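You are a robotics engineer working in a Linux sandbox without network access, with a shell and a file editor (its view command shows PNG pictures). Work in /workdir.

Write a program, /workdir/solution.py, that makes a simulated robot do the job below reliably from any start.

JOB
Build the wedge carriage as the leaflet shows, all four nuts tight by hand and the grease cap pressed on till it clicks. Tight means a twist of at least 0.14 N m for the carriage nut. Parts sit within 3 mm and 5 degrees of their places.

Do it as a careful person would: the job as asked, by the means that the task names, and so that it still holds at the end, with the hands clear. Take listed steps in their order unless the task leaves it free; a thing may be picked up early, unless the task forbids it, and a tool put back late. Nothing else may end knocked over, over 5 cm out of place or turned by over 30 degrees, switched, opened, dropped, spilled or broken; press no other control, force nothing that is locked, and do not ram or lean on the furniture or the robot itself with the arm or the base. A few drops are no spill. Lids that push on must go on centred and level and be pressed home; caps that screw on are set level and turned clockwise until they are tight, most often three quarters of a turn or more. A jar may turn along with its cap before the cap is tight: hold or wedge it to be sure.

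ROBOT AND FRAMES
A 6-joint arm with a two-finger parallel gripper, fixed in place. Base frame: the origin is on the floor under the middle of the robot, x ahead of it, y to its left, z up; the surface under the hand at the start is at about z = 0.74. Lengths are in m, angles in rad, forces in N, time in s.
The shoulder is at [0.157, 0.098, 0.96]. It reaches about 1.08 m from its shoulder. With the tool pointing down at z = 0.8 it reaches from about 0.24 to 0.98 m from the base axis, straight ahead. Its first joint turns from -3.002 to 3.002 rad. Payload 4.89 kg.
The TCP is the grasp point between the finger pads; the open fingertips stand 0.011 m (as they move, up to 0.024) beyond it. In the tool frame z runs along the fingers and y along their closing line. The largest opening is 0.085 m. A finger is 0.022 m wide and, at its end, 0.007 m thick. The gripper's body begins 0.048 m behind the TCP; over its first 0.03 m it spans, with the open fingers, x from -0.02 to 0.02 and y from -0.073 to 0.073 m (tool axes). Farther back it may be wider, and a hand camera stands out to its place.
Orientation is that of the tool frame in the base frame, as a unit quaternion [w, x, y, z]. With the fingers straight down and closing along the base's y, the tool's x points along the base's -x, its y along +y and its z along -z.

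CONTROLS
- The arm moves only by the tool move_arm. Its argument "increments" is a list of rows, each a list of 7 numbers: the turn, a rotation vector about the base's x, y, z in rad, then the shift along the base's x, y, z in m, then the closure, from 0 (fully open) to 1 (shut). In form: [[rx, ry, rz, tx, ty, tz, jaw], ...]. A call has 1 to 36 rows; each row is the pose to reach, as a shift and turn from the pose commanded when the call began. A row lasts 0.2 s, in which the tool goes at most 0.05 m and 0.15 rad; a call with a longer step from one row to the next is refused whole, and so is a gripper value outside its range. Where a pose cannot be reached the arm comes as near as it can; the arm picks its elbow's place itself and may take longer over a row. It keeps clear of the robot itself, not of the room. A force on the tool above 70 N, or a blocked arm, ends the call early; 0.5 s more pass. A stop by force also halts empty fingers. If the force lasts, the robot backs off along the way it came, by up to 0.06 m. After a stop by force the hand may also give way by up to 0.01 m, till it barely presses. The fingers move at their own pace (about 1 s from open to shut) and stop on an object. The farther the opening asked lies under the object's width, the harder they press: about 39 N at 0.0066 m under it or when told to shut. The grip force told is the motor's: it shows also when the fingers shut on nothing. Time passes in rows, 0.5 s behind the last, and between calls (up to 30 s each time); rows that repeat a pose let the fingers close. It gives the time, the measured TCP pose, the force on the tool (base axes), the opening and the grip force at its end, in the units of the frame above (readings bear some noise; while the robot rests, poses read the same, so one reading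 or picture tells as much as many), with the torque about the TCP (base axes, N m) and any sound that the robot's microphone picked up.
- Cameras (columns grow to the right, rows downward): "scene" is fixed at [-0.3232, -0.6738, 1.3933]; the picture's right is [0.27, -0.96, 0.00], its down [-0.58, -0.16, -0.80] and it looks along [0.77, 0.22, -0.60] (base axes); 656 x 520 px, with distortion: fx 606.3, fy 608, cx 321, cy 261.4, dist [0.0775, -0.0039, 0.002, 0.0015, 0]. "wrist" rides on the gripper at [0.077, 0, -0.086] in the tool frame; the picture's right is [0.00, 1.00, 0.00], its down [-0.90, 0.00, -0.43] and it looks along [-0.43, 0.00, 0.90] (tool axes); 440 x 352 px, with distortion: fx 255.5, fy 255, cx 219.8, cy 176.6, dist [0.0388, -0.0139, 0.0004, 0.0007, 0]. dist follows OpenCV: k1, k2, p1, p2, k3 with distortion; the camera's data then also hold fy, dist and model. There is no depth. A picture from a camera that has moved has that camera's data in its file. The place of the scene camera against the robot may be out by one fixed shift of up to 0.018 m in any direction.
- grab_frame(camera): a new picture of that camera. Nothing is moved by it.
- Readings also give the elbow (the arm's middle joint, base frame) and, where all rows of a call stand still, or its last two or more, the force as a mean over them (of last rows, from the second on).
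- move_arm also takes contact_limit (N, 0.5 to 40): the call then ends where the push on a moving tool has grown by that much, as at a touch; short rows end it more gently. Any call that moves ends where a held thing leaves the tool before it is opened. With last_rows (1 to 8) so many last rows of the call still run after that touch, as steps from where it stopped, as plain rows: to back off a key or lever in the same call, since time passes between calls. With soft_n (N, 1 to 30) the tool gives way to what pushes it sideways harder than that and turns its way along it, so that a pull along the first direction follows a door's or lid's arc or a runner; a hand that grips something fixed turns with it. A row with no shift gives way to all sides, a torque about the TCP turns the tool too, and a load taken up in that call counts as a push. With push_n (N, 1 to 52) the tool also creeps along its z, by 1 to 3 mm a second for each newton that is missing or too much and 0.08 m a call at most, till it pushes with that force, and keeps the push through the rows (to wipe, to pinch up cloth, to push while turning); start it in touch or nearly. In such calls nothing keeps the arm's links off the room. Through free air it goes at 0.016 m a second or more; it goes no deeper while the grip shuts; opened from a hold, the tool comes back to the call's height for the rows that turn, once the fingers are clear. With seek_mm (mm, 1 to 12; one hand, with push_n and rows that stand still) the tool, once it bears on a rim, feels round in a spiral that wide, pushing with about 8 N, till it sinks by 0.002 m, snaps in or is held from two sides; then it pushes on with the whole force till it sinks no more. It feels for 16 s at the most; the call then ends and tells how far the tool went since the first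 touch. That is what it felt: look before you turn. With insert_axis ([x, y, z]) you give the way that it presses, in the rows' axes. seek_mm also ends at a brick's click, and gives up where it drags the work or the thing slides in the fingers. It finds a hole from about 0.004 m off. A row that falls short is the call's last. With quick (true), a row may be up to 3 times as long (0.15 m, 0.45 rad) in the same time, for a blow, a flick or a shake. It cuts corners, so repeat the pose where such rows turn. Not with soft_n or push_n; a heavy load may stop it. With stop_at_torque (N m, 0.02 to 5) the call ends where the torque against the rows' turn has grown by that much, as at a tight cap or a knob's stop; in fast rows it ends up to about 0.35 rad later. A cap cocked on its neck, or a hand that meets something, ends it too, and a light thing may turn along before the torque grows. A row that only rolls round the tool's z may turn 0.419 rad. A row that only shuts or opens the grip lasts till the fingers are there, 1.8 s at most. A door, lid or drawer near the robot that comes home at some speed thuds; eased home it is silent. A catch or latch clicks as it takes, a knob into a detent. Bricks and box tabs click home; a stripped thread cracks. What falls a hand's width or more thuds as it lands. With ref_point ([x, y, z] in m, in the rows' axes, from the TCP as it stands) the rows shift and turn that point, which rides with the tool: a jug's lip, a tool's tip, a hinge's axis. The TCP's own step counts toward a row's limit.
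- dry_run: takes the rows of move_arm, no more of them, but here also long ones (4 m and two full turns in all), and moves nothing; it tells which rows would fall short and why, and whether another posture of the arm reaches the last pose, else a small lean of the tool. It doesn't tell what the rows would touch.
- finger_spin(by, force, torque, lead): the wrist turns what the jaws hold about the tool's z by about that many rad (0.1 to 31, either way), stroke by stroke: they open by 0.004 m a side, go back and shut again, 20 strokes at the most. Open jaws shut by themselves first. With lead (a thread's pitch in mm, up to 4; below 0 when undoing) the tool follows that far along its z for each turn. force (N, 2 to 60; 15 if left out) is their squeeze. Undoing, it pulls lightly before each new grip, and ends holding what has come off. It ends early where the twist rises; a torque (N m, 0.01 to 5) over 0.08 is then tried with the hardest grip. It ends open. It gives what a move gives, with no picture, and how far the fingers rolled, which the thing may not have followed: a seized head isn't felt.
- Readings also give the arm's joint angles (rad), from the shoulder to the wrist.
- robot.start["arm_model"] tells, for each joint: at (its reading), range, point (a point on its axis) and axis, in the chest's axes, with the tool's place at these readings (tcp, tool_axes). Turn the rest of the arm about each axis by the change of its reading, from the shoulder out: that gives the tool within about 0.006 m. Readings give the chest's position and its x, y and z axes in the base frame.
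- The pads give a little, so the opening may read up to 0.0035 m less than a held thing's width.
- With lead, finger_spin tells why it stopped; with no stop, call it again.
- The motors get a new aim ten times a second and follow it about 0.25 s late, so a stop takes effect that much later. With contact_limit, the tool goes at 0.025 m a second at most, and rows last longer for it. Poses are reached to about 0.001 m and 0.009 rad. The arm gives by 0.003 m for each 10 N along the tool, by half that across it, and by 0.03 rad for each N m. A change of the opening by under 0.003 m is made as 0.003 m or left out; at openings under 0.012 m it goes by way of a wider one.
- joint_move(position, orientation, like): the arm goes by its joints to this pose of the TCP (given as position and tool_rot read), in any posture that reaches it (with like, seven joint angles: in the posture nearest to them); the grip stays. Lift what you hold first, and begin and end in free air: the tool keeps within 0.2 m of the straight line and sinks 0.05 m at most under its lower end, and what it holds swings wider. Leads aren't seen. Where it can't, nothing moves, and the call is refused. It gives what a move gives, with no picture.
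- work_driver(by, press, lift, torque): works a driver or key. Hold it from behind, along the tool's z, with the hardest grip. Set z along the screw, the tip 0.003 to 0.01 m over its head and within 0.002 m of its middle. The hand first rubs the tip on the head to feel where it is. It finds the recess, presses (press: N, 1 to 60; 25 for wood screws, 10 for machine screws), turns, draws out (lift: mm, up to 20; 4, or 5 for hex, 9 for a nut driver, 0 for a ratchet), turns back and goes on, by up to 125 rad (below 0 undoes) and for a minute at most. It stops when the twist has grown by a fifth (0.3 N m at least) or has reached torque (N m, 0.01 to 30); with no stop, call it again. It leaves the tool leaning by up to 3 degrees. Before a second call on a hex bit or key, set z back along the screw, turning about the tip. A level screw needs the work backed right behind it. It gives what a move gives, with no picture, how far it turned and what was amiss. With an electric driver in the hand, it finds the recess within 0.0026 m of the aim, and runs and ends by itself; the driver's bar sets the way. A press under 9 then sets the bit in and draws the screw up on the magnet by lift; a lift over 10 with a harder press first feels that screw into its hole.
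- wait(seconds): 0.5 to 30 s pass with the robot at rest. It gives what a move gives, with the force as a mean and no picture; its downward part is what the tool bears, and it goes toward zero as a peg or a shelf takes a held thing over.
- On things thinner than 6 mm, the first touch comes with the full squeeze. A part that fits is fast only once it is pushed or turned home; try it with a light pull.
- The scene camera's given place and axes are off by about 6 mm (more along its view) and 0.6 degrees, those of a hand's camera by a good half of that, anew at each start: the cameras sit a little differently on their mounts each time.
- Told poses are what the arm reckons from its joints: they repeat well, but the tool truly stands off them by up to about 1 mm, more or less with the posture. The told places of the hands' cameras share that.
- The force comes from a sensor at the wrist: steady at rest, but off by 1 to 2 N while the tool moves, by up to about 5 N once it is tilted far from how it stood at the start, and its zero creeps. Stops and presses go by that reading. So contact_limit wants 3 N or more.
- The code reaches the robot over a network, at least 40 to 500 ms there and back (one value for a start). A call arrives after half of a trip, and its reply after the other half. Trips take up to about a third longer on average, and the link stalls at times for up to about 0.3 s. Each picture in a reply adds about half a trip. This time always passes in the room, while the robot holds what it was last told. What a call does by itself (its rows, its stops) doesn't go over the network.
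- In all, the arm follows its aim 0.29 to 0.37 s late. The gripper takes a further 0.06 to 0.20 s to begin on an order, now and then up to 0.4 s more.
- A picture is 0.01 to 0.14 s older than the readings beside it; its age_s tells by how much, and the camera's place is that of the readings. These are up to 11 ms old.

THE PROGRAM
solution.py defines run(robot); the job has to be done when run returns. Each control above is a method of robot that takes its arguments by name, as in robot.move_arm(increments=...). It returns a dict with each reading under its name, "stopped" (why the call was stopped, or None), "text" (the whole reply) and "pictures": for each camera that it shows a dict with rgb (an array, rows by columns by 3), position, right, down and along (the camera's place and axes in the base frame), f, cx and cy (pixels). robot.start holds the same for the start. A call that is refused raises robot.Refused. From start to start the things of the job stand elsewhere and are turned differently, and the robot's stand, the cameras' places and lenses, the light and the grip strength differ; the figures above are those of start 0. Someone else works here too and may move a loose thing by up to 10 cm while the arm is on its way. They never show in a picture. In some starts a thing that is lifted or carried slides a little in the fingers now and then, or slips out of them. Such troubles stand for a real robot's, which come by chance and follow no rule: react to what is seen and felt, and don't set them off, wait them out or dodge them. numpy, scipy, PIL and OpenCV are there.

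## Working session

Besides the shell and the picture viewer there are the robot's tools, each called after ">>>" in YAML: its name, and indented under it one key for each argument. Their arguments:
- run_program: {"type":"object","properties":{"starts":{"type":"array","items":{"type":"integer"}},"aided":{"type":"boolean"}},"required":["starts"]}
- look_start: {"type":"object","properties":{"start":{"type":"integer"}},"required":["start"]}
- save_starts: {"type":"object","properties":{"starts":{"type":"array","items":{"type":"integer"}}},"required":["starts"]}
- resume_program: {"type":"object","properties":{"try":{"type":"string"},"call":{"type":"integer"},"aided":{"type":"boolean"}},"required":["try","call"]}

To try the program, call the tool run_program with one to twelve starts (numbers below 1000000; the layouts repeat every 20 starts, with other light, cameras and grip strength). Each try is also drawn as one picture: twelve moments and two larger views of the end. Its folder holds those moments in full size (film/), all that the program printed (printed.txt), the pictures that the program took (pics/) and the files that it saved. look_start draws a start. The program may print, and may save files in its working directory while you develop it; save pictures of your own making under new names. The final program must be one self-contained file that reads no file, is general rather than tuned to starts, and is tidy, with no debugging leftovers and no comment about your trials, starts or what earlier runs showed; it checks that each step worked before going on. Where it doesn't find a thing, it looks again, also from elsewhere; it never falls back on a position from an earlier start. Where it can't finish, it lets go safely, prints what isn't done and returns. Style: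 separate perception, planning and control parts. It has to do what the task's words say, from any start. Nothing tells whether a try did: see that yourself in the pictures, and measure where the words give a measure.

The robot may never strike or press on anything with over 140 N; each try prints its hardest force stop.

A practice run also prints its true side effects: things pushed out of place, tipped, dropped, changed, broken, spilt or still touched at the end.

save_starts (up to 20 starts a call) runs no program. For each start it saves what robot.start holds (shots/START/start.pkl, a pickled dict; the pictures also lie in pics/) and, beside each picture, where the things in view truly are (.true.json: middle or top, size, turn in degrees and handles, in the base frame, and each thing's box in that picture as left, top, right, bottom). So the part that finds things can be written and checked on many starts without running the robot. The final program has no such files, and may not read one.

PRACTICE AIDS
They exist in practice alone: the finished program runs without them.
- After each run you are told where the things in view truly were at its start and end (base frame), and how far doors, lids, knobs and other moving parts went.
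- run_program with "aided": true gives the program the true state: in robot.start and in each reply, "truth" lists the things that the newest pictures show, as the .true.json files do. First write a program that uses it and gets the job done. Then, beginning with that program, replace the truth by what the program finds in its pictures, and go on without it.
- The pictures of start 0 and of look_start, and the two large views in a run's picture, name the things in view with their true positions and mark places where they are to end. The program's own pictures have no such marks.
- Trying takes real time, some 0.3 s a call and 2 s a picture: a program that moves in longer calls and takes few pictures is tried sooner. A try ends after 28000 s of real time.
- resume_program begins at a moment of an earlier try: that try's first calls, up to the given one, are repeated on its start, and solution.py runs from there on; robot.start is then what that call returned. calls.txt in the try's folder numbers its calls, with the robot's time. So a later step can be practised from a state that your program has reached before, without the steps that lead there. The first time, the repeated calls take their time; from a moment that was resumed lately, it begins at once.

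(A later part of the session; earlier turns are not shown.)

```bash
cd /workdir && cat src/d_plan.py src/e_arm.py
```

```text
# ======================================================================================
# Planning
# ======================================================================================

ARM_AXIS = np.array([0.06, 0.0, 0.96])
ARM_LENGTH, WRIST_ASIDE, WRIST_OUT, WRIST_BACK = 0.817, 0.1335, 0.1, 0.242
ROLL_LIMIT = 2.97
FULL_OPENING = 0.085
TRAVEL_Z = BENCH_Z + STUD_TOP + 13 * MM
POINTING_DOWN = np.diag([-1.0, 1.0, -1.0])


def tool_axes(yaw, lean=(0, 0, 0)):
    """The tool pointing down, its camera behind it as seen along the yaw, and then leant."""
    return turn(lean) @ turn(yaw * UP) @ POINTING_DOWN


def pitched(yaw, pitch):
    """The tool with its fingers tipped forward about their closing line."""
    return tool_axes(yaw, -pitch * heading(yaw + np.pi / 2))


def outward(place):
    return bearing(np.asarray(place)[:3] - ARM_AXIS)


def polar(distance, direction, z):
    return np.r_[(ARM_AXIS + distance * heading(direction))[:2], z]


# ---- what the arm can reach, and what it would touch ----------------------------------

@dataclass
class Posture:
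    spare: float            # the length that the arm has left
    swing: float            # its first joint
    roll: float             # its last joint
    joints: np.ndarray      # points within the wrist's joints and the forearm


def posture(tool):
    wrist = tool[:3, 3] - WRIST_BACK * tool[:3, 2] - ARM_AXIS
    swing = bearing(wrist) - np.arcsin(min(1.0, WRIST_ASIDE / np.hypot(*wrist[:2])))
    aside = heading(swing + np.pi / 2)
    out = np.cross(tool[:3, 2], aside)
    out /= np.linalg.norm(out)
    bend = wrist - WRIST_OUT * out
    forearm = bend - WRIST_ASIDE * aside
    return Posture(ARM_LENGTH - np.linalg.norm(forearm), swing, np.arctan2(out @ tool[:3, 1], -out @ tool[:3, 0]),
                   ARM_AXIS + np.array([wrist, bend, forearm, 0.85 * forearm, 0.7 * forearm]))


def reachable(tool):
    arm = posture(tool)
    return arm.spare > 0.012 and abs(arm.roll) < ROLL_LIMIT and apart(tool[:3, 3], ARM_AXIS) > 0.25


@functools.lru_cache(maxsize=None)
def hand_spheres(opening):
    """Rows of (x, y, z, radius) in the tool's frame: the fingers' skin, links, body and camera."""
    tip, half = finger_reach(opening), opening / 2
    skin = [(x * MM, side * (half + share * np.interp(back, (0, 16, 40), (7, 15, 18)) * MM), tip - back * MM, 0)
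            for back in (0, 4, 9, 16, 24, 32, 40) for x in (-11, -5.5, 0, 5.5, 11)
            for share in (0, 0.5, 1) for side in SIDES if back == 0 or share == 1 or abs(x) == 11]
    links = [(0, side * y, z, 0.02) for side in SIDES
             for y, z in ((half + 0.004, tip - 0.052), (half / 2 + 0.03, -0.048), (0.053, -0.064), (0.015, -0.066))]
    body = [(0, 0, -0.1, 0.04), (0, 0, -0.145, 0.045), (0, 0, -0.19, 0.05), (0.082, 0, -0.098, 0.028),
            (0.05, 0, -0.11, 0.025)]
    return np.array(skin + links + body)


def room(obstacles, tool, opening, held=None):
    """How near the arm, and what it holds, come to obstacles; below zero if it can't get there."""
    if not reachable(tool):
        return -1.0
    spheres = hand_spheres(round(opening, 4))
    skin, rest = spheres[spheres[:, 3] == 0], spheres[spheres[:, 3] > 0]
    gaps = [obstacles.gap(carry(tool, skin[:, :3])),
            obstacles.gap(np.vstack([carry(tool, rest[:, :3]), posture(tool).joints]), np.r_[rest[:, 3], [0.062] * 5])]
    return min(gaps + ([obstacles.gap(held.at(tool).skin)] if held else []))


# ---- ways through the air -------------------------------------------------------------

def lean_and_yaw(tool):
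    """The inverse of tool_axes, with the yaw counted on as the last joint has it."""
    axis = np.cross(-UP, tool[:3, 2])
    lean = axis * np.arctan2(np.linalg.norm(axis), -tool[2, 2]) / (np.linalg.norm(axis) + 1e-12)
    arm = posture(tool)
    return lean, arm.swing - arm.roll + wrap(bearing(-turn(-lean) @ tool[:3, 0]) - arm.swing + arm.roll)


def path(start, end, stride=0.045):
    """Poses from one to the other: round the arm's axis, and never through the last joint's stop."""
    def numbers(tool):
        lean, yaw = lean_and_yaw(tool)
        return np.r_[apart(tool[:3, 3], ARM_AXIS), outward(tool[:3, 3]), tool[2, 3], lean, yaw]

    first, change = numbers(start), numbers(end) - numbers(start)
    length = np.linalg.norm(change[:3] * (1, max(first[0], first[0] + change[0]), 1))
    turning = np.linalg.norm(change[3:6]) + abs(change[6])
    count = int(max(length / stride, turning / 0.14)) + 1
    steps = (first + change * (k + 1) / count for k in range(count))
    return [make_pose(polar(*n[:3]), tool_axes(n[6], n[3:6])) for n in steps]


def raised(tool, opening, held=None, level=TRAVEL_Z):
    """The same pose, high enough for the fingers and what they hold to be over this level."""
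    points = np.vstack([hand_spheres(round(opening, 4))[:, :3]] + ([held.corners] if held else []))
    return shifted(tool, UP * max(0.0, level - carry(tool, points)[:, 2].min()))


def route(start, goal, opening, obstacles, held=None):
    """Up, across and down: the lowest and straightest way that is clear."""
    def drawn_in(tool, by):
        distance = apart(tool[:3, 3], ARM_AXIS)
        return make_pose(polar(max(distance - by, min(distance, 0.45)), outward(tool[:3, 3]), tool[2, 3]), tool[:3, :3])

    ways = []
    for lift, pull in ((0, 0), (0, 0.06), (0.06, 0.06), (0.03, 0.15), (0.12, 0.15), (0.22, 0.3)):
        over_start, over_goal = (raised(tool, opening, held, TRAVEL_Z + lift) for tool in (start, goal))
        stops = [over_start, drawn_in(over_start, pull), drawn_in(over_goal, pull), over_goal]
        across = [pose for leg in zip(stops, stops[1:]) for pose in path(*leg, 0.028 if held else 0.045)]
        clearance = min(room(obstacles, pose, opening, held) for pose in across)
        ways.append((clearance, path(start, over_start, 0.03) + across + path(over_goal, goal, 0.03)))
        if clearance > 0.01:
            break
    return max(ways, key=lambda way: way[0])[1]


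# ---- where to look from ---------------------------------------------------------------

def view_of(target, turned, distance, obstacles):
    """A pose that shows a point from about this side and distance, or None."""
    direction = outward(target)
    for back, lean, extra in itertools.product((0, 0.04), (0, 0.2, 0.4, 0.6), (0, 0.4, -0.4)):
        axes = tool_axes(direction + turned + extra, -lean * heading(direction + np.pi / 2))
        tool = make_pose(target - (distance + back) * axes[:, 2], axes)
        if room(obstacles, tool, FULL_OPENING) > 0.012:
            return tool
    return None


def views_of(target, turns, distance, obstacles):
    views = (view_of(target, turned, distance, obstacles) for turned in turns)
    return [view for view in views if view is not None]


def sweep(distance, direction, spread, z, turned):
    """Poses along an arc round the arm's axis."""
    count = int(2 * abs(spread) * distance / 0.12) + 2
    return [make_pose(polar(distance, angle, z), tool_axes(angle + turned))
            for angle in direction + np.linspace(-spread, spread, count)]


def calibration_views(plate):
    """Views of the plate that differ in height, turn and lean."""
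    middle = carry(plate.pose, (0, 0.02, PLATE_TOP))
    views = []
    for height, turned, pitch, roll, aside in (
            (0.17, -1.4, 0, 0, 0), (0.09, -1.4, 0, 0, 0.06), (0.09, 0, 0, 0, -0.06), (0.15, 0, 0, 0.5, 0),
            (0.15, 0, 0.45, 0, 0), (0.15, 0, 0, -0.5, 0), (0.15, 0, -0.3, 0, 0), (0.17, 0, 0, 0, 0),
            (0.09, 0, 0, 0, 0.06), (0.09, 1.4, 0, 0, -0.06), (0.17, 1.4, 0, 0, 0), (0.17, 2.6, 0, 0, 0)):
        yaw = outward(middle) + turned
        left = heading(yaw + np.pi / 2)
        axes = tool_axes(yaw, roll * heading(yaw) - pitch * left)
        views.append(make_pose(middle - height * axes[:, 2] + aside * left, axes))
    return views


# ---- how to take a part, and where to leave it ----------------------------------------

@dataclass
class Grasp:
    tool: np.ndarray
    width: float
    opening: float          # on the way down
    merit: float


def grasp_of(point, yaw, width, obstacles, pitch=0.0, aside=0.0, depth=4 * MM):
    """The grasp that has a point of the part this deep on the pads, or None if there is no room."""
    axes = pitched(yaw, pitch)
    tool = make_pose(point - axes @ (aside, 0, finger_reach(width) - depth), axes)
    if room(obstacles, tool, width) < 1.2 * MM:
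        return None
    room, play = max((min(room(obstacles, tool, width + 2 * play), play, 6 * MM), play) for play in (7 * MM, 4 * MM, 2.5 * MM))
    if room < 1.2 * MM:
        return None
    return Grasp(tool, width, width + 2 * play, room - 0.5 * MM * abs(posture(tool).roll))


def square_grasp(thing, slot, layout):
    """The best grasp from straight above that lets the part be put in its slot, or None."""
    kind, obstacles = thing.kind, Obstacles(layout.solids(thing))
    if not thing.upright:
        return None
    step = np.pi if kind.is_bar else np.pi / 3 if kind is NUT else np.pi / 12
    grasps = []
    for yaw in bearing(thing.pose[:, 0]) + np.arange(0, 2 * np.pi - 1e-6, step):
        for along in (0, -0.008, 0.008, -0.02, 0.02) if kind.is_bar else (0,):
            grasp = grasp_of(carry(thing.pose, (along, 0, kind.tips + 4 * MM)), yaw, kind.width, obstacles)
            if grasp:
                grasp.merit -= 0.3 * abs(along)
                grasps.append(grasp)
    return next((grasp for grasp in sorted(grasps, key=lambda grasp: -grasp.merit)
                 if fitting(slot, thing.at(inverse(grasp.tool)), layout) is not None), None)


def squared(pose):
    """A bar's pose in the hand once the pads have lined it up."""
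    across = np.array([0.0, np.sign(pose[1, 1]), 0.0])
    along = pose[:3, 0] * (1, 0, 1) / np.hypot(pose[0, 0], pose[2, 0])
    return make_pose(pose[:3, 3], np.c_[along, across, np.cross(along, across)])


def levelling(held):
    """The pitch, within bounds, that brings the held part's axis nearest to upright."""
    return float(np.clip(wrap(np.arctan2(held.pose[0, 2], held.pose[2, 2]), np.pi), -0.6, 0.6))


def roomiest(tools, opening, short, layout):
    obstacles = Obstacles(layout.solids())
    rated = [(min(room(obstacles, shifted(tool, short * UP), opening), 8 * MM) - MM * abs(posture(tool).roll), tool)
             for tool in tools]
    merit, tool = max(rated, key=lambda item: item[0])
    return tool if merit > -0.1 else None


def fitting(slot, held, layout):
    """The tool's pose that has the held part on its seat, or None."""
    step = slot.kind.period if slot.kind.is_bar else np.pi / 2
    across = 0.0 if slot.kind.is_bar else bearing(inverse(held.pose)[:, 0])
    tools = [layout.plate.pose @ slot.pose @ flat_pose(0, 0, 0, yaw - across) @ inverse(held.pose)
             for yaw in np.arange(0, 2 * np.pi - 1e-6, step)]
    return roomiest(tools, slot.kind.width + 8 * MM, slot.short, layout)


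def pressing(slot, layout):
    """The tool's pose that has the fingertips on the seated part."""
    kind, seat = slot.kind, layout.plate.pose @ slot.pose
    place = carry(seat, (0, 0, kind.height + finger_reach(kind.straddle)))
    tools = [make_pose(place, tool_axes(bearing(seat[:, 0]) + k * np.pi / 2)) for k in range(4)]
    return roomiest(tools, kind.straddle, MM, layout)


def free_spots(layout, near, without, radius):
    """Bare places on the bench within easy reach, the handiest first."""
    view = layout.bench
    points = view.places(3)
    wood = view.mean("wood", view.footprint([ring(radius + 0.015, 0)], 0) == 0)[::3, ::3]
    distance = np.linalg.norm((points - ARM_AXIS)[..., :2], axis=-1)
    points = points[(wood > 0.75) & (distance > 0.42) & (distance < 0.82)]
    free = np.min([solid.distances(points + 5 * MM * UP) for solid in layout.solids(without)[1:]], 0)
    merit = np.minimum(free, radius + 0.05) - 0.08 * np.linalg.norm(points - near, axis=1)
    spots = []
    for index in np.argsort(-merit):
        if len(spots) < 8 and 0.02 < free[index] < 0.2 and all(apart(points[index], spot) > 0.04 for spot in spots):
            spots.append(np.r_[points[index, :2], BENCH_Z])
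    return spots


def setting_down(held, width, pitch, spots, obstacles):
    """The tool's pose, with this pitch, that has the held part touch the bench at a free spot; or None."""
    for spot in spots:
        rated = []
        for yaw in outward(spot) + np.arange(-150, 151, 30) * DEG:
            thing = held.at(make_pose(axes=pitched(yaw, pitch)))
            tool = make_pose(spot - np.r_[thing.middle[:2], thing.corners[:, 2].min()], pitched(yaw, pitch))
            room = min(room(obstacles, shifted(tool, 0.6 * MM * UP), opening, held) for opening in (width, width + 0.012))
            rated.append((min(room, 0.02) - MM * abs(posture(tool).roll), room, tool))
        _, room, tool = max(rated, key=lambda item: item[0])
        if room > 0.008:
            return tool
    return None


def closing_lines(thing):
    """(yaw of the tool, width, points to hold) for the ways in which a part can be pinched."""
    kind, axis = thing.kind, thing.pose[:3, 2]
    heights = {DOWEL: (14, 9, 19), BUSH: (19,)}.get(kind, (kind.height / 2 / MM,))
    points = [carry(thing.pose, (0, 0, height * MM)) for height in heights]
    corners = 19.6 * MM if kind is NUT else kind.width
    if abs(axis[2]) < 0.9:
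        lines = [(bearing(axis), corners, points), (bearing(axis) + np.pi / 2, kind.height, [thing.middle])]
    else:
        count = 1 if kind.is_bar else 12
        lines = [(bearing(thing.pose[:, 0]) + k * np.pi / count, corners if k % 4 else kind.width, points[::2])
                 for k in range(count)]
    return [(yaw + half, width, points) for yaw, width, points in lines for half in (0, np.pi)]


def regrasp(thing, layout):
    """(grasp, pose for setting down) that leave a part upright and handy, or else closer to that; or None."""
    kind, obstacles = thing.kind, Obstacles(layout.solids(thing))
    spots = free_spots(layout, thing.middle, thing, 0.07 if kind.is_bar else 0.02)
    pitches = np.arange(-60, 61, 10) * DEG
    options = []
    for (yaw, width, points), pitch in itertools.product(closing_lines(thing), pitches):
        axis = thing.pose[:3, 2] @ pitched(yaw, pitch)
        ends = []
        for end in np.arange(-60, 61, 5) * DEG:
            rise = pitched(0, end)[2] @ axis
            tilt = np.arccos(np.clip(abs(rise) if kind in (DOWEL, NUT) else rise, -1, 1))
            if tilt < (DEG if thing.upright else kind.steady + DEG):
                ends.append((1 - 0.002 * tilt / max(kind.steady, DEG) - 0.002 * abs(end), end))
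            elif thing.pose[2, 2] < -0.9 and abs(rise) < 0.4:
                ends.append((0.5 - 0.002 * abs(end), end))
            elif abs(end - pitch) < DEG:
                ends.append((0.0, end))
        for point, aside, depth in itertools.product(points, (0, -0.004, 0.004, -0.0075, 0.0075), (0.003, 0.005, 0.009)):
            grip = min(depth, 0.011 - abs(aside), 0.005) - 0.002 * abs(pitch)
            options += [(gain + grip, (point, yaw, width), (pitch, aside, depth), end) for gain, end in ends]

    best, grasps = None, {}
    for promise, line, hold, end in sorted(options, key=lambda option: -option[0]):
        if best and promise + 6 * MM < best[0]:
            break
        key = (*line[0], *line[1:], *hold)
        if key not in grasps:
            grasps[key] = grasp_of(*line, obstacles, *hold)
        grasp = grasps[key]
        if grasp and (not best or promise + grasp.merit > best[0]):
            held = thing.at(inverse(grasp.tool))
            if clears_bench(held, grasp.width, end):
                landing = setting_down(held, grasp.width, end, spots, obstacles)
                if landing is not None:
                    best = promise + grasp.merit, grasp, landing
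    return best and best[1:]


def clears_bench(held, width, pitch):
    """Whether the held part, not the hand, meets the bench first at this pitch."""
    up, spheres = pitched(0, pitch)[2], hand_spheres(round(width, 4))
    margins = np.where(spheres[:, 3] > 0, 9 * MM, 0.8 * MM)
    return (spheres[:, :3] @ up - spheres[:, 3] - margins).min() > (held.corners @ up).min()


def hooking(thing, layout):
    """(opening, start, end) for drawing a far bar nearer with the fingers behind it; or None."""
    obstacles, opening = Obstacles(layout.solids(thing)), 0.05
    away = thing.pose[:3, 1] * np.sign(thing.pose[:3, 1] @ heading(outward(thing.middle)))
    for stroke, lean, skew in itertools.product((0.11, 0.08, 0.05), np.arange(15, 56, 5) * DEG, (0, 0.15, -0.15, 0.3, -0.3)):
        for yaw, pitch in ((bearing(away) + skew, lean), (bearing(away) + skew + np.pi, -lean)):
            axes = pitched(yaw, pitch)
            tips = np.array([(x, side * (opening / 2 + y), finger_reach(opening))
                             for x in (-0.011, 0.011) for y in (0, 0.007) for side in SIDES]) @ axes.T
            behind = thing.kind.width / 2 + (thing.kind.height - 3 * MM) * np.tan(lean) + 5 * MM - (tips @ away).min()
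            start = make_pose(thing.pose[:3, 3] + behind * away + (3 * MM - tips[:, 2].min()) * UP, axes)
            if min(room(obstacles, start, opening), room(Obstacles(thing.solids), start, opening)) < 2 * MM:
                continue
            shifts = [-share * stroke * away for share in (0.25, 0.5, 0.75, 1)]
            if all(min(obstacles.gap(thing.skin + shift + MM * UP), room(obstacles, shifted(start, shift), opening))
                   > 2 * MM for shift in shifts):
                return opening, start, shifted(start, shifts[-1])
    return None


# ======================================================================================
# Control
# ======================================================================================

STIFFNESS = 2600        # N/m, along the tool
TOLD_MOUNT = make_pose((0.077, 0, -0.0855), Rotation.from_matrix(
    np.array([[0, 1, 0], [-0.9026, 0, -0.4304], [-0.4304, 0, 0.9026]]).T).as_matrix())


class Setback(Exception):
    """A step didn't work."""


class Arm:
    """The robot's controls, in terms of poses."""

    def __init__(self, robot):
        self.robot = robot
        self.reading = robot.start
        self.opening = self.width
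        self.mount = TOLD_MOUNT
        self.aim = self.pose
        self.held = None        # the part between the fingers, in the tool's frame

    @property
    def pose(self):
        w, x, y, z = self.reading["tool_rot"]
        return make_pose(self.reading["position"], Rotation.from_quat([x, y, z, w]).as_matrix())

    @property
    def width(self):
        return self.reading["width"]

    @property
    def force(self):
        return np.array(self.reading["contact_force"])

    def follow(self, poses, **options):
        """Goes through poses; tells why it was stopped, if it was."""
        closure = float(np.clip(1 - self.opening / FULL_OPENING, 0, 1))
        for first in range(0, len(poses), 36):
            some, start = poses[first:first + 36], self.aim
            rows = [[*turn_of(pose[:3, :3] @ start[:3, :3].T).tolist(), *(pose - start)[:3, 3].tolist(), closure]
                    for pose in some]
            self.reading = self.robot.move_arm(increments=rows, **options)
            self._track(start, some)
            note("     move", len(rows), options, self.reading["stopped"], "F", self.force, "w", self.width, "off", np.round(difference(self.pose, some[-1]) * 1000, 1), extra_text(self.reading))  #dev
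            if self.reading["stopped"]:
                break
        return self.reading["stopped"]

    def _track(self, start, poses):
        """Keeps up with the pose that the robot counts the next move from."""
        self.aim = poses[-1]
        if self.reading["stopped"]:
            self.aim = min(poses, key=lambda pose: np.linalg.norm((pose - self.pose)[:3, 3])).copy()
            self.aim[2, 3] = self.pose[2, 3]
        error = difference(self.pose, self.aim)
        if "is now the measured one" in self.reading["text"]:
            self.aim = self.pose
        elif np.linalg.norm(error[:3]) > 2.5 * MM or np.linalg.norm(error[3:]) > 0.03:
            self.aim = shifted(self.pose, -UP * self.force[2] / STIFFNESS * (self.force[2] > 3))
        elif np.linalg.norm(self.force) < 8 and np.linalg.norm((start - self.aim)[:3, 3]) > 0.02:
            self.aim = nudged(self.aim, 0.3 * error)

    def go(self, pose, stride=0.045, **options):
        return self.follow(path(self.aim, pose, stride), **options)

    def feel(self, pose, force=5, stride=2 * MM):
        """Moves slowly till it is there or touches something; tells whether it touched."""
        return self.go(pose, stride, contact_limit=force) is not None

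    def rise(self, by):
        self.go(shifted(self.aim, by * UP), 0.01)

    def push(self, force, **options):
        self.follow([self.aim] * (2 if options else 15), push_n=force, **options)
        self.aim = shifted(self.pose, -UP * self.force[2] / STIFFNESS)

    def grip(self, opening):
        self.opening = opening
        self.follow([self.aim])

    def spin(self, torque, lead):
        """Screws on what is between the fingers; tells how far it went and whether it got tight."""
        self.reading = self.robot.finger_spin(by=31, torque=torque, lead=lead)
        self.aim, self.opening, self.held = self.pose, self.width, None
        note("     spin", self.reading["stopped"], self.reading["fingers rolled"], "w", self.width, "z", self.pose[2, 3], extra_text(self.reading))  #dev
        return "twist at the wrist rose" in self.reading["text"]

    def look(self):
        shot = self.robot.grab_frame(camera="wrist")["pictures"]["wrist"]
        camera = Rotation.from_matrix(np.c_[shot["right"], shot["down"], shot["along"]]).as_matrix()
        tool = make_pose(self.reading["position"], camera @ TOLD_MOUNT[:3, :3].T)
        keep(shot, tool, self.mount, self.width)  #dev
        return Picture(shot, tool, self.mount, self.width)
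```

```bash
cd /workdir && cat src/f_job.py src/z_dev.py
```

```text
# ======================================================================================
# The job
# ======================================================================================

HIGH_Z, SURVEY_Z = BENCH_Z + 0.3, BENCH_Z + 0.21
SQUEEZE = 7 * MM
PRESS_FORCE, NUT_TORQUE, NUT_LEAD = 50, 0.25, 1.5
SEARCH = np.array([(0, 0), (0, 0), (0.7, 0), (-0.7, 0), (0, 0.7), (0, -0.7),
                   (1, 1), (-1, -1), (1, -1), (-1, 1), (0, 1.8), (0, -1.8)]) * MM


class Job:
    def __init__(self, robot):
        self.arm = Arm(robot)
        self.layout = Layout()
        self.reference = None       # the held part as the camera last showed it

    # ---- moving and looking -----------------------------------------------------------

    def obstacles(self):
        return Obstacles(self.layout.solids())

    def travel(self, goal):
        arm = self.arm
        stopped = arm.follow(route(arm.aim, goal, arm.opening, self.obstacles(), arm.held))
        if not stopped and np.linalg.norm((arm.pose - goal)[:3, 3]) > 2.5 * MM:
            stopped = arm.go(goal)
        self.check_grip()
        if stopped:
            raise Setback(f"the arm was stopped on its way: {stopped}")

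    def rise(self):
        arm = self.arm
        arm.go(raised(arm.aim, arm.opening, arm.held), 0.015)
        self.check_grip()

    def look_from(self, poses):
        pictures = []
        for pose in poses:
            if not self.arm.held:
                self.arm.opening = FULL_OPENING
            self.travel(pose)
            picture = self.arm.look()
            pictures.append(picture.without([self.arm.held.at(picture.tool).corners] if self.arm.held else []))
        return pictures

    def look_at(self, place, distance, turns=(-1.2, 0, 1.2)):
        views = views_of(place, turns, distance, self.obstacles())
        if views and posture(self.arm.aim).roll < 0:
            views.reverse()
        return self.look_from(views)

    def clear_views(self, poses):
        obstacles = self.obstacles()
        return [pose for pose in poses if room(obstacles, pose, FULL_OPENING) > 0.02]

    # ---- getting to know the bench ----------------------------------------------------

    def find_plate(self):
        """Looks down from high up, to one side and the other, till the plate shows."""
        self.arm.go(shifted(self.arm.aim, UP * max(0.0, HIGH_Z - self.arm.aim[2, 3])))
        first = outward(self.arm.aim[:3, 3])
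        toward = -np.sign(first + 0.6)
        for distance, step in itertools.product((0.5, 0.7), (0, 1, 2, -1, 3, -2, 4)):
            direction = first + 0.4 * toward * step
            pictures = self.look_from([make_pose(polar(distance, direction, HIGH_Z), tool_axes(direction))])
            self.layout.plate = Sight(pictures, polar(distance, direction, 0), 0.45, 0.0015).plate()
            if self.layout.plate:
                return
        raise Setback("the carriage plate wasn't found")

    def find_leaflet(self):
        """It stands tall, so it is looked for from over its top."""
        direction, pictures = outward(self.layout.plate.middle), []
        for distance, spread, turned in ((0.8, 0.4, 1.57), (0.66, -0.7, 0.0), (0.8, 0.9, -1.57)):
            pictures += self.look_from(sweep(distance, direction, spread, HIGH_Z, turned))
            self.layout.leaflet = Sight(pictures, polar(0.8, direction, 0), 0.6, 0.0015).leaflet()
            if self.layout.leaflet:
                return
        raise Setback("the leaflet wasn't found")

    def calibrate(self):
        plate = self.layout.plate
        pictures = self.look_from(self.clear_views(calibration_views(plate)))
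        mount, pose, match = fit_mount(plate.pose, pictures)
        note("calibrated", len(pictures), mount[:3, 3], pose[:3, 3], bearing(pose[:, 0]) / DEG, round(match, 2))  #dev
        if match < 0.6:
            raise Setback("the pictures of the plate don't agree")
        self.arm.mount, plate.pose = mount, flat_pose(*pose[:2, 3], BENCH_Z, bearing(pose[:, 0]))

    def gauge(self):
        """Touches the plate, so that heights on it are known as the arm reads them."""
        arm, plate = self.arm, self.layout.plate
        tool = make_pose(carry(plate.pose, (0, 0, PLATE_TOP + finger_reach(0))), tool_axes(outward(plate.middle)))
        arm.opening = 0.0
        self.travel(shifted(tool, 0.06 * UP))
        if arm.feel(shifted(tool, 6 * MM * UP), 5, 5 * MM) or not arm.feel(shifted(tool, -4 * MM * UP)):
            raise Setback("the plate's top isn't at the height that the pictures show")
        plate.pose[2, 3] += (arm.pose - tool)[2, 3]
        note("gauged", plate.pose[2, 3])  #dev
        self.rise()

    def survey(self, other_way=False):
        direction, turned = outward(self.layout.plate.middle), -1.57 if other_way else 1.57
        poses = sweep(0.55, direction, 1.1, SURVEY_Z, turned)
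        for pose in sweep(0.8, direction, -0.9, SURVEY_Z, -turned):
            poses += self.clear_views([pose, shifted(pose, (HIGH_Z - SURVEY_Z) * UP)])[:1]
        pictures = self.look_from(self.clear_views(poses))
        Sight(pictures, polar(0.55, direction, 0), 0.72, 0.0015).take_stock(self.layout)

    def check_plate(self, picture):
        """Whether the plate still is where it was; if not, it is found again."""
        layout, plate = self.layout, self.layout.plate
        covers = [thing.corners for thing in layout.fitted + [self.arm.held.at(picture.tool)]]
        fit = fit_shape(PLATE.faces, plate.pose, [picture.without(covers)], (0.002, 0.002, 0, 0, 0, 0.01), (4, 2, 1.5))
        note("   plate", np.round(difference(fit.pose, plate.pose)[[0, 1, 5]] * 1000, 2), round(fit.match, 2), fit.points)  #dev
        if fit.points < 40 or fit.match > 0.4 and apart(fit.pose[:, 3], plate.pose[:, 3]) < 1.5 * MM:
            return True
        pictures = self.look_at(plate.middle, 0.19)
        found = Sight(pictures, plate.middle, 0.35, 0.0015).plate() or plate
        fit = fit_shape(PLATE.faces, found.pose, pictures, (0.004, 0.004, 0.001, 0, 0, 0.03))
        note("   plate again", np.round(difference(fit.pose, plate.pose)[[0, 1, 5]] * 1000, 2), round(fit.match, 2), fit.points)  #dev
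        if fit.match < 0.4:
            raise Setback("the plate isn't where it was")
        plate.pose = flat_pose(*fit.pose[:2, 3], plate.pose[2, 3], bearing(fit.pose[:, 0]))
        return False

    # ---- finding a part ---------------------------------------------------------------

    def search(self, guess, distance, half, cell):
        """The likest part of its kind that a few new pictures show round a guess, or None."""
        kind = guess.kind
        sight = Sight(self.look_at(guess.middle, distance), guess.middle, half, cell)
        found = sight.parts(kind, self.layout, (0.0,) + kind.toppled)
        if guess.worth > 1 and not (found and found[0].worth > 0.7):
            found = sorted(found + [sight.again(guess)], key=lambda thing: -thing.worth)
        note("  search", kind.name, distance, " ".join(f"{'' if t.upright else 'L'}{t.worth:.2f}({t.middle[0]:.4f},{t.middle[1]:.4f},{t.middle[2]:.4f})" for t in found[:4]))  #dev
        return found[0] if found and found[0].worth > 0.55 else None

    def locate(self, slot):
        """A loose part for this slot, seen from close by."""
        kind, layout = slot.kind, self.layout
        surveys = 0
        for _ in range(10):
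            guesses = [thing for thing in layout.loose if thing.kind is kind]
            if not guesses:
                if surveys == 2:
                    break
                surveys += 1
                self.survey(other_way=surveys == 1)
                continue
            guess = max(guesses, key=lambda thing: thing.worth + 0.3 * thing.upright)
            layout.loose.remove(guess)
            thing = self.search(guess, 0.08 if kind.is_bar else 0.06, 0.11 if kind.is_bar else 0.055, 0.0007)
            if thing:
                layout.loose.append(thing)
                return thing
            nearby = self.search(guess, 0.19, 0.22, 0.0012)
            if nearby and apart(nearby.middle, guess.middle) > 0.01:
                layout.loose.append(nearby)
        raise Setback(f"no {kind.name} was found")

    # ---- taking it --------------------------------------------------------------------

    def pick(self, thing, grasp):
        arm = self.arm
        arm.opening = grasp.opening
        self.travel(raised(grasp.tool, grasp.opening))
        arm.grip(grasp.opening)
        clear = raised(grasp.tool, grasp.opening, level=thing.corners[:, 2].max() + 8 * MM)
        if arm.feel(clear, 6, 5 * MM) or arm.feel(grasp.tool, 6, 3 * MM):
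            raise Setback(f"the fingers met something beside the {thing.kind.name}")
        arm.grip(grasp.width - SQUEEZE)
        held = thing.at(inverse(arm.pose))
        if thing.kind.is_bar:
            held.pose = squared(held.pose)
        held.pose[:3, 3] -= (0, held.middle[1], 0)
        sound = -4.5 * MM < arm.width - grasp.width < 2.5 * MM
        if sound and thing.upright:
            picture = arm.look()
            self.reference = held_fit(held, picture)
            shift = image_shift(held, self.reference.pose, picture)
            sound = self.reference.match > 0.4 and shift < 5
            note("  picked", thing.kind.name, "w", arm.width, "at", np.round(thing.at(inverse(arm.pose)).middle * 1000, 2), "fit", np.round(difference(self.reference.pose, held.pose) * 1000, 1), round(self.reference.match, 2), self.reference.points, "shift", round(shift, 1))  #dev
        if not sound:
            arm.grip(grasp.opening)
            raise Setback(f"the {thing.kind.name} isn't between the fingers as it should be")
        self.layout.loose.remove(thing)
        arm.held = held
        self.rise()

    def check_grip(self):
        arm = self.arm
        if arm.held and arm.width < arm.opening + 1.5 * MM:
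            lost, arm.held = arm.held.at(arm.pose), None
            self.layout.loose.append(Thing(lost.kind, flat_pose(*lost.middle[:2], BENCH_Z), 2.0))
            raise Setback(f"the {lost.kind.name} has slipped out of the fingers")

    def check_slide(self, picture):
        """Whether the held part still sits as it did. A bar's new pose is taken over."""
        held, before = self.arm.held, Thing(self.arm.held.kind, self.reference.pose)
        fit = held_fit(before, picture)
        if held.kind.is_bar and fit.match < 0.8 * self.reference.match:
            fit = max(fit, held_fit(before, picture, (20, 12, 6, 3, 1.5, 1.5)), key=lambda fit: fit.match)
        shift = image_shift(before, fit.pose, picture)
        note("   slide", np.round(difference(fit.pose, before.pose) * 1000, 1), round(fit.match, 2), "shift", round(shift, 1))  #dev
        if fit.match < 0.45 or shift > 3 and not held.kind.is_bar:
            raise Setback(f"the {held.kind.name} has shifted in the fingers")
        if shift < 1.5 or not held.kind.is_bar:
            return True
        held.pose, self.reference = fit.pose @ inverse(before.pose) @ held.pose, fit
        return False

    def let_go(self):
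        self.arm.held = None
        self.arm.grip(self.arm.width + 0.01)
        self.rise()

    def set_down(self, landing):
        arm = self.arm
        self.travel(raised(landing, arm.opening, arm.held))
        if not (arm.feel(shifted(landing, 8 * MM * UP), 5, 5 * MM) or arm.feel(shifted(landing, -6 * MM * UP))):
            self.check_grip()
            raise Setback(f"the {arm.held.kind.name} didn't meet the bench")
        self.layout.loose.append(Thing(arm.held.kind, arm.pose @ arm.held.pose, 2.0))
        self.let_go()

    def draw_nearer(self, thing, opening, start, end):
        arm = self.arm
        arm.opening = opening
        self.travel(raised(start, opening))
        if arm.feel(start, 6, 4 * MM):
            raise Setback(f"the fingers met something behind the {thing.kind.name}")
        arm.follow([shifted(start, share * (end - start)[:3, 3]) for share in np.linspace(0, 1, 25)], contact_limit=20)
        thing.pose, thing.worth = shifted(thing.pose, (arm.aim - start)[:3, 3]), 2.0
        arm.go(shifted(arm.aim, 0.004 * heading(outward(start[:3, 3]))))
        self.rise()

    def fetch(self, slot):
        """Takes a part for this slot squarely; one that lies badly is first put right."""
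        for _ in range(5):
            thing = self.locate(slot)
            grasp = square_grasp(thing, slot, self.layout)
            if grasp:
                return self.pick(thing, grasp)
            plan = regrasp(thing, self.layout)
            hook = hooking(thing, self.layout) if thing.kind.is_bar and not plan else None
            note("  rearrange", thing.kind.name, plan and (plan[0].tool[2, 2], plan[0].merit, plan[1][:3, 3], plan[1][2, 2]), hook and hook[1][2, 2])  #dev
            if plan:
                self.pick(thing, plan[0])
                self.set_down(plan[1])
            elif hook:
                self.draw_nearer(thing, *hook)
            else:
                thing.worth -= 0.5
                break
        raise Setback(f"the {slot.kind.name} can't be taken where it lies")

    # ---- putting it in ----------------------------------------------------------------

    def over_seat(self, slot):
        """How far the held part is over its seat."""
        return (self.arm.pose @ self.arm.held.pose - self.layout.plate.pose @ slot.pose)[2, 3]

    def line_up(self, slot, offset):
        """Brings the held part just over its mouth, and gives the tool's pose for its seat."""
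        arm = self.arm
        for _ in range(4):
            seat = fitting(slot, arm.held, self.layout)
            if seat is None:
                break
            seat = shifted(seat, self.layout.plate.pose[:3, :2] @ offset)
            over = shifted(seat, (slot.mouth - slot.seat + 5 * MM) * UP)
            if np.linalg.norm(difference(over, arm.aim)[[0, 1, 3, 4, 5]] * (1, 1, 0.1, 0.1, 0.1)) > 6 * MM:
                self.travel(raised(over, arm.opening, arm.held))
            touched = arm.feel(over, 5, 5 * MM)
            self.check_grip()
            picture = arm.look()
            if self.check_slide(picture) and self.check_plate(picture) and not touched:
                return seat
            arm.rise(6 * MM)
        raise Setback(f"the {slot.kind.name} couldn't be lined up")

    def insert(self, slot):
        arm, kind = self.arm, slot.kind
        inside = slot.mouth - slot.seat - 3 * MM
        for count, offset in enumerate(SEARCH if kind.is_bar else np.zeros((3, 2))):
            seat = self.line_up(slot, offset)
            goal = shifted(seat, (slot.short - (0 if kind is SHIM else 2 * MM)) * UP)
            touched = arm.feel(shifted(seat, max(inside - MM, slot.short - 2 * MM) * UP), 4)
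            note("   entering", np.round(offset * 1000, 1), touched, round(self.over_seat(slot) * 1000, 1), "inside", inside * 1000, arm.force)  #dev
            if kind is NUT and touched:
                return
            if touched and not kind.is_bar and self.over_seat(slot) > inside:
                arm.push(12, seek_mm=2 + count)
                note("   sought", round(self.over_seat(slot) * 1000, 1), np.round(difference(arm.pose, seat) * 1000, 1))  #dev
                goal[:2, 3] = arm.aim[:2, 3]
            if self.over_seat(slot) < inside and (not kind.is_bar or self.check_slide(arm.look())):
                for force in (6, 10):
                    if self.over_seat(slot) > slot.short + MM:
                        arm.feel(goal, force, 3 * MM)
                note("   down", round(self.over_seat(slot) * 1000, 1), arm.force)  #dev
                if self.over_seat(slot) < max(slot.short + 3 * MM, inside - 0.01):
                    return
            arm.rise(inside + 0.011 - self.over_seat(slot))
        raise Setback(f"the {kind.name} didn't go in")

    def screw_on(self, slot):
        arm = self.arm
        for _ in range(6):
            if arm.spin(NUT_TORQUE, NUT_LEAD):
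                break
        else:
            raise Setback("the nut didn't get tight")
        if arm.width < NUT.width + 5 * MM:
            raise Setback("the nut came off its stud")

    def proud(self, slot):
        """How far the part under the fingertips stands over its seat."""
        top = self.layout.plate.pose[2, 3] + slot.seat + slot.kind.height
        return self.arm.pose[2, 3] - finger_reach(self.arm.width) - top

    def seat(self, slot):
        """Feels whether the part is home, and presses a push fit there."""
        arm, kind = self.arm, slot.kind
        tool = pressing(slot, self.layout)
        arm.opening = kind.straddle
        self.travel(raised(tool, kind.straddle))
        arm.grip(kind.straddle)
        near = shifted(tool, (slot.short * (kind in PUSH_FITS) + 5 * MM) * UP)
        touched = arm.feel(near, 5, 5 * MM) or arm.feel(shifted(tool, -3 * MM * UP))
        note("   touch", touched, round(self.proud(slot) * 1000, 2), arm.force)  #dev
        if touched and kind in PUSH_FITS and self.proud(slot) < slot.mouth - slot.seat - 2 * MM:
            for force in (PRESS_FORCE, PRESS_FORCE + 2):
                arm.push(force)
                note("   pressed", round(self.proud(slot) * 1000, 2), arm.force)  #dev
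                if self.proud(slot) < 0.8 * MM:
                    break
        proud = self.proud(slot)
        self.rise()
        if not touched or abs(proud) > 1.2 * MM:
            self.layout.loose.append(Thing(kind, shifted(self.layout.plate.pose @ slot.pose, proud * UP), 2.0))
            raise Setback(f"the {kind.name} isn't home")

    def fill(self, slot):
        self.fetch(slot)
        self.insert(slot)
        if slot.kind is NUT:
            self.screw_on(slot)
        self.let_go()
        self.seat(slot)
        self.layout.filled.append(slot)

    # ---- the whole of it --------------------------------------------------------------

    def free_hand(self):
        """Leaves the hand empty and up; what it holds goes on the bench."""
        arm = self.arm
        for _ in range(3):
            try:
                self.rise()
                if not arm.held:
                    return
                spots = free_spots(self.layout, arm.pose[:3, 3], None, 0.07 if arm.held.kind.is_bar else 0.02)
                landing = setting_down(arm.held, arm.width, levelling(arm.held), spots, self.obstacles())
                if landing is not None:
                    self.set_down(landing)
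            except Setback as setback:
                print(setback)

    def persist(self, step, *arguments, tries=6):
        for _ in range(tries):
            try:
                step(*arguments)
                return True
            except (Setback, self.arm.robot.Refused) as setback:
                print(setback)
                note("SETBACK", setback)  #dev
                self.free_hand()
        return False

    def prepare(self):
        self.find_plate()
        self.find_leaflet()
        self.calibrate()
        self.gauge()
        self.survey()

    def build(self):
        """Fills the slots in the leaflet's order; tells those that are left."""
        if self.layout.bench or self.persist(self.prepare, tries=3):
            for slot in SLOTS[len(self.layout.filled):]:
                checkpoint(self)  #dev
                if not self.persist(self.fill, slot):
                    break
        self.arm.go(raised(self.arm.aim, self.arm.opening, level=TRAVEL_Z + 0.06))
        return [slot for slot in SLOTS if slot not in self.layout.filled]


def run(robot):
    job = Job(robot)
    restore(job)  #dev
    left = job.build()
    if left:
        print("Not done:", ", ".join(slot.kind.name for slot in left))
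    else:
        print("The wedge carriage is built.")


# ---- dev only
import pickle, os, glob, time
np.set_printoptions(precision=4, suppress=True, linewidth=200)
cv2.setNumThreads(1)
DEV = dict(pics=0, job=None, t0=time.time())
KINDS = {k.name: k for k in (PLATE, BOARD, LEAFLET, PAD, DOWEL, SHIM, SPACER, KEEPER, WASHER, NUT, BUSH, CAP)}
RESUME = os.environ.get("RESUME") or (open("/workdir/resume.txt").read().strip() if os.path.exists("/workdir/resume.txt") else "")


def note(*items):
    job = DEV["job"]
    if job is None:
        print(*items)
        return
    with open("notes.txt", "a") as f:
        print(f"[{job.arm.reading['time']:.0f}s p{DEV['pics']}]", *items, file=f)


def extra_text(reading):
    skip = ('time', 'position', 'tool_rot', 'contact_force', 'moment', 'width', 'finger_force', 'joint', 'elbow', 'chest', 'truth', 'mean force', 'stopped', 'stops so far', 'fingers rolled', 'strokes')
    return [l for l in reading['text'].split('\n') if l and not l.startswith(skip)] or ''


def keep(shot, tool, mount, width):
    os.makedirs("kept", exist_ok=True)
    pickle.dump((shot, tool, mount, width), open(f"kept/{DEV['pics']}.pkl", "wb"))
    DEV["pics"] += 1


def freeze(job):
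    l, a = job.layout, job.arm
    pack = lambda t: t and (t.kind.name, t.pose, t.worth)
    return dict(time=a.reading["time"], mount=a.mount, aim=a.aim, opening=a.opening, fixed=[pack(t) for t in (l.plate, l.board, l.leaflet)],
                loose=[pack(t) for t in l.loose], filled=len(l.filled), bench=l.bench.__dict__)


def thaw(state, l):
    unpack = lambda t: t and Thing(KINDS[t[0]], t[1], t[2])
    l.plate, l.board, l.leaflet = map(unpack, state["fixed"])
    l.loose, l.filled = list(map(unpack, state["loose"])), SLOTS[:state["filled"]]
    l.bench = TopView.__new__(TopView)
    l.bench.__dict__ = state["bench"]
    return l


def checkpoint(job):
    n = len(job.layout.filled)
    note(f"SLOT {n} {SLOTS[n].kind.name} real {time.time() - DEV['t0']:.0f} cpu {time.process_time():.0f}")
    pickle.dump(freeze(job), open(f"state{n}.pkl", "wb"))


def restore(job):
    DEV["job"] = job
    if job.arm.robot.start["time"] > 1:
        states = [pickle.load(open(f, "rb")) for f in glob.glob(f"/workdir/{RESUME}/state*.pkl")]
        state = min(states, key=lambda s: abs(s["time"] - job.arm.robot.start["time"]))
        thaw(state, job.layout)
        job.arm.mount, job.arm.aim, job.arm.opening = state["mount"], state["aim"], state["opening"]
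```

View /workdir/start0/pics/000_scene.png

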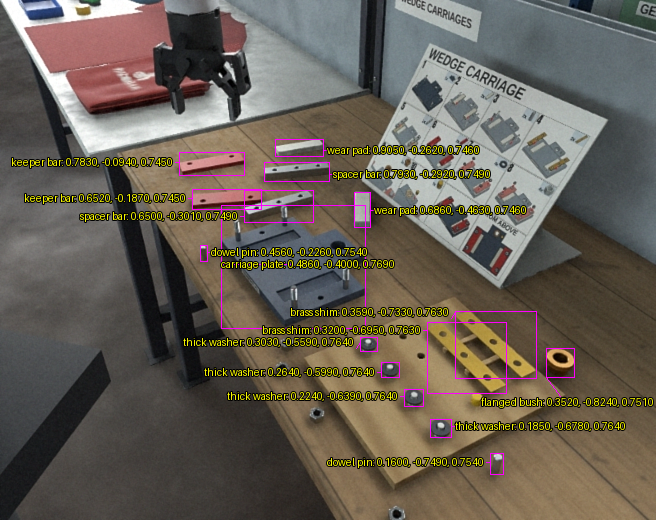

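```bash
cd /workdir; ls runs | tail -30; cat x2.py; cat tmp/st3.py; cat res.py; cat resume.txt
```

```text
005_start112
005_start113
005_start114
005_start115
005_start116
005_start117
005_start118
005_start119
006_start0
007_start0
008_start0
009_start0
010_start0
011_start0
012_start0
013_start0
014_start0
015_start200
016_start200
016_start202
017_start200
018_start200
019_start208
019_start210
019_start213
019_start214
019_start215
019_start216
020_start100
020_start102

def run(robot):
    job = Job(robot)
    DEV["job"] = job
    arm, layout = job.arm, job.layout
    job.prepare()
    slot = SLOTS[4]
    variant = None
    def drop_flat():
        spots = free_spots(layout, arm.pose[:3, 3], None, 0.08)
        spot = spots[0]
        best = None
        for yaw in outward(spot) + np.arange(-90, 91, 30) * DEG:
            tool = make_pose(spot + UP * (finger_reach(0.026) + 2 * MM), tool_axes(yaw))
            room = job.obstacles().room(shifted(tool, 0.003 * UP), 0.05, arm.held)
            room = min(Obstacles(layout.solids()[1:]).room(tool, 0.05, arm.held), 0.03)
            if best is None or room > best[0]: best = room, tool
        tool = best[1]
        job.travel(raised(tool, arm.opening, arm.held))
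        arm.feel(tool, 6, 4 * MM)
        pose = arm.pose @ arm.held.pose
        pose[2, 3] = BENCH_Z
        layout.loose.append(Thing(SHIM, pose, 3.0))
        job.let_go()
    job.fetch(slot)
    drop_flat()
    SHIMS = [t for t in layout.loose if t.kind is SHIM]
    for name, pitch, roll, force, mode in (("plain", 0, 0, 2, "still"), ("press10", 0, 0, 10, "still"), ("pushn", 0, 0, 8, "push"),
                              ("pitch", 0.4, 0, 4, "still"), ("pitch press", 0.4, 0, 12, "still"), ("roll", 0, 0.1, 5, "still"), ("press25", 0, 0, 25, "still"),
                              ("roll big", 0, 0.3, 5, "still"), ("plain0", 0, 0, 0, "still")):
        thing = job.locate(slot)
        note("TRY", name, thing.pose[:3, 3])
        if thing.pose[2, 3] > BENCH_Z + 0.005:
            note("not the flat one"); break
        yaws = [bearing(thing.pose[:, 0]) + k * np.pi for k in (0, 1)]
        yaw = min(yaws, key=lambda y: abs(posture(make_pose(thing.middle + 0.03 * UP, tool_axes(y))).roll))
        axes = turn(roll * heading(yaw)) @ pitched(yaw, pitch)
        opening = 0.034
        tips = np.array([(x, s * opening / 2, finger_reach(opening)) for x in (-0.011, 0.011) for s in SIDES]) @ axes.T
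        place = thing.pose[:3, 3] - np.r_[tips.mean(0)[:2], tips[:, 2].min()]
        tool = make_pose(place, axes)
        arm.opening = opening
        job.travel(raised(tool, opening))
        arm.grip(opening)
        arm.feel(shifted(tool, 6 * MM * UP), 6, 5 * MM)
        t = arm.feel(shifted(tool, -5 * MM * UP), 4)
        note("  touch", t, (arm.pose - tool)[2, 3], arm.force)
        arm.go(shifted(arm.aim, -UP * (force - arm.force[2]) / 2600))
        note("  force", arm.force)
        if mode == "push":
            arm.opening = 0.019
            arm.follow([arm.aim] * 8, push_n=force)
        else:
            arm.grip(0.019)
        note("  closed", arm.width, arm.force, arm.reading["finger_force"])
        arm.look()
        arm.rise(0.012)
        note("  lifted", arm.width, arm.force, arm.reading["finger_force"])
        arm.look()
        if arm.width > 0.022:
            arm.rise(0.04)
            robot.wait(seconds=2)
            arm.look()
            note("  HELD", arm.width)
            arm.feel(shifted(arm.aim, -0.05 * UP), 5, 5 * MM)
        arm.grip(0.04)
        thing.worth = 3.0
        job.rise()
import sys; sys.path.insert(0,'/workdir'); sys.path.insert(0,'/workdir/tmp')
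from st2 import *
ims=[]
for ci in map(int,sys.argv[1].split(',')):
    d,n,kind,gone,c,idx,half,cell=CASES[ci]
    P=[kept(d,i) for i in idx]; L=lay(d,n,gone); S=Sight(P,c,half,cell)
    C=Cloud(kind,P,L,c,half,2.5*cell)
    for s in C.seeds(3):
        for g in C.guesses(s)[:6]:
            t=S._freely_fitted(g)
            print(s,brief([g]),'->',brief([t]),round(C.scores(t.middle[None],t.pose[:3,:3])[0],2))
    F=S.strays(kind,L)
    for p in P:
        s=strangeness(p,L.things())*p.free
        im=show(p,[(F[0].faces,F[0].pose)],1,dim=False).astype(np.float32)
        im=im*(1-0.3*s[...,None])+0.3*s[...,None]*np.array([255,0,0]); ims.append(im.astype(np.uint8))
cv2.imwrite('tmp/a.png',tile(ims,3))
import sys,pickle
d,n=sys.argv[1].rstrip('/'),sys.argv[2]
t=pickle.load(open(f'{d}/state{n}.pkl','rb'))['time']
calls=[l.split() for l in open(f'{d}/calls.txt')]
c=min(calls,key=lambda c:abs(float(c[1])-t)+(0.3 if c[3]=='grab_frame' else 0))
open('/workdir/resume.txt','w').write(d); print(t,c)
runs/017_start200
```

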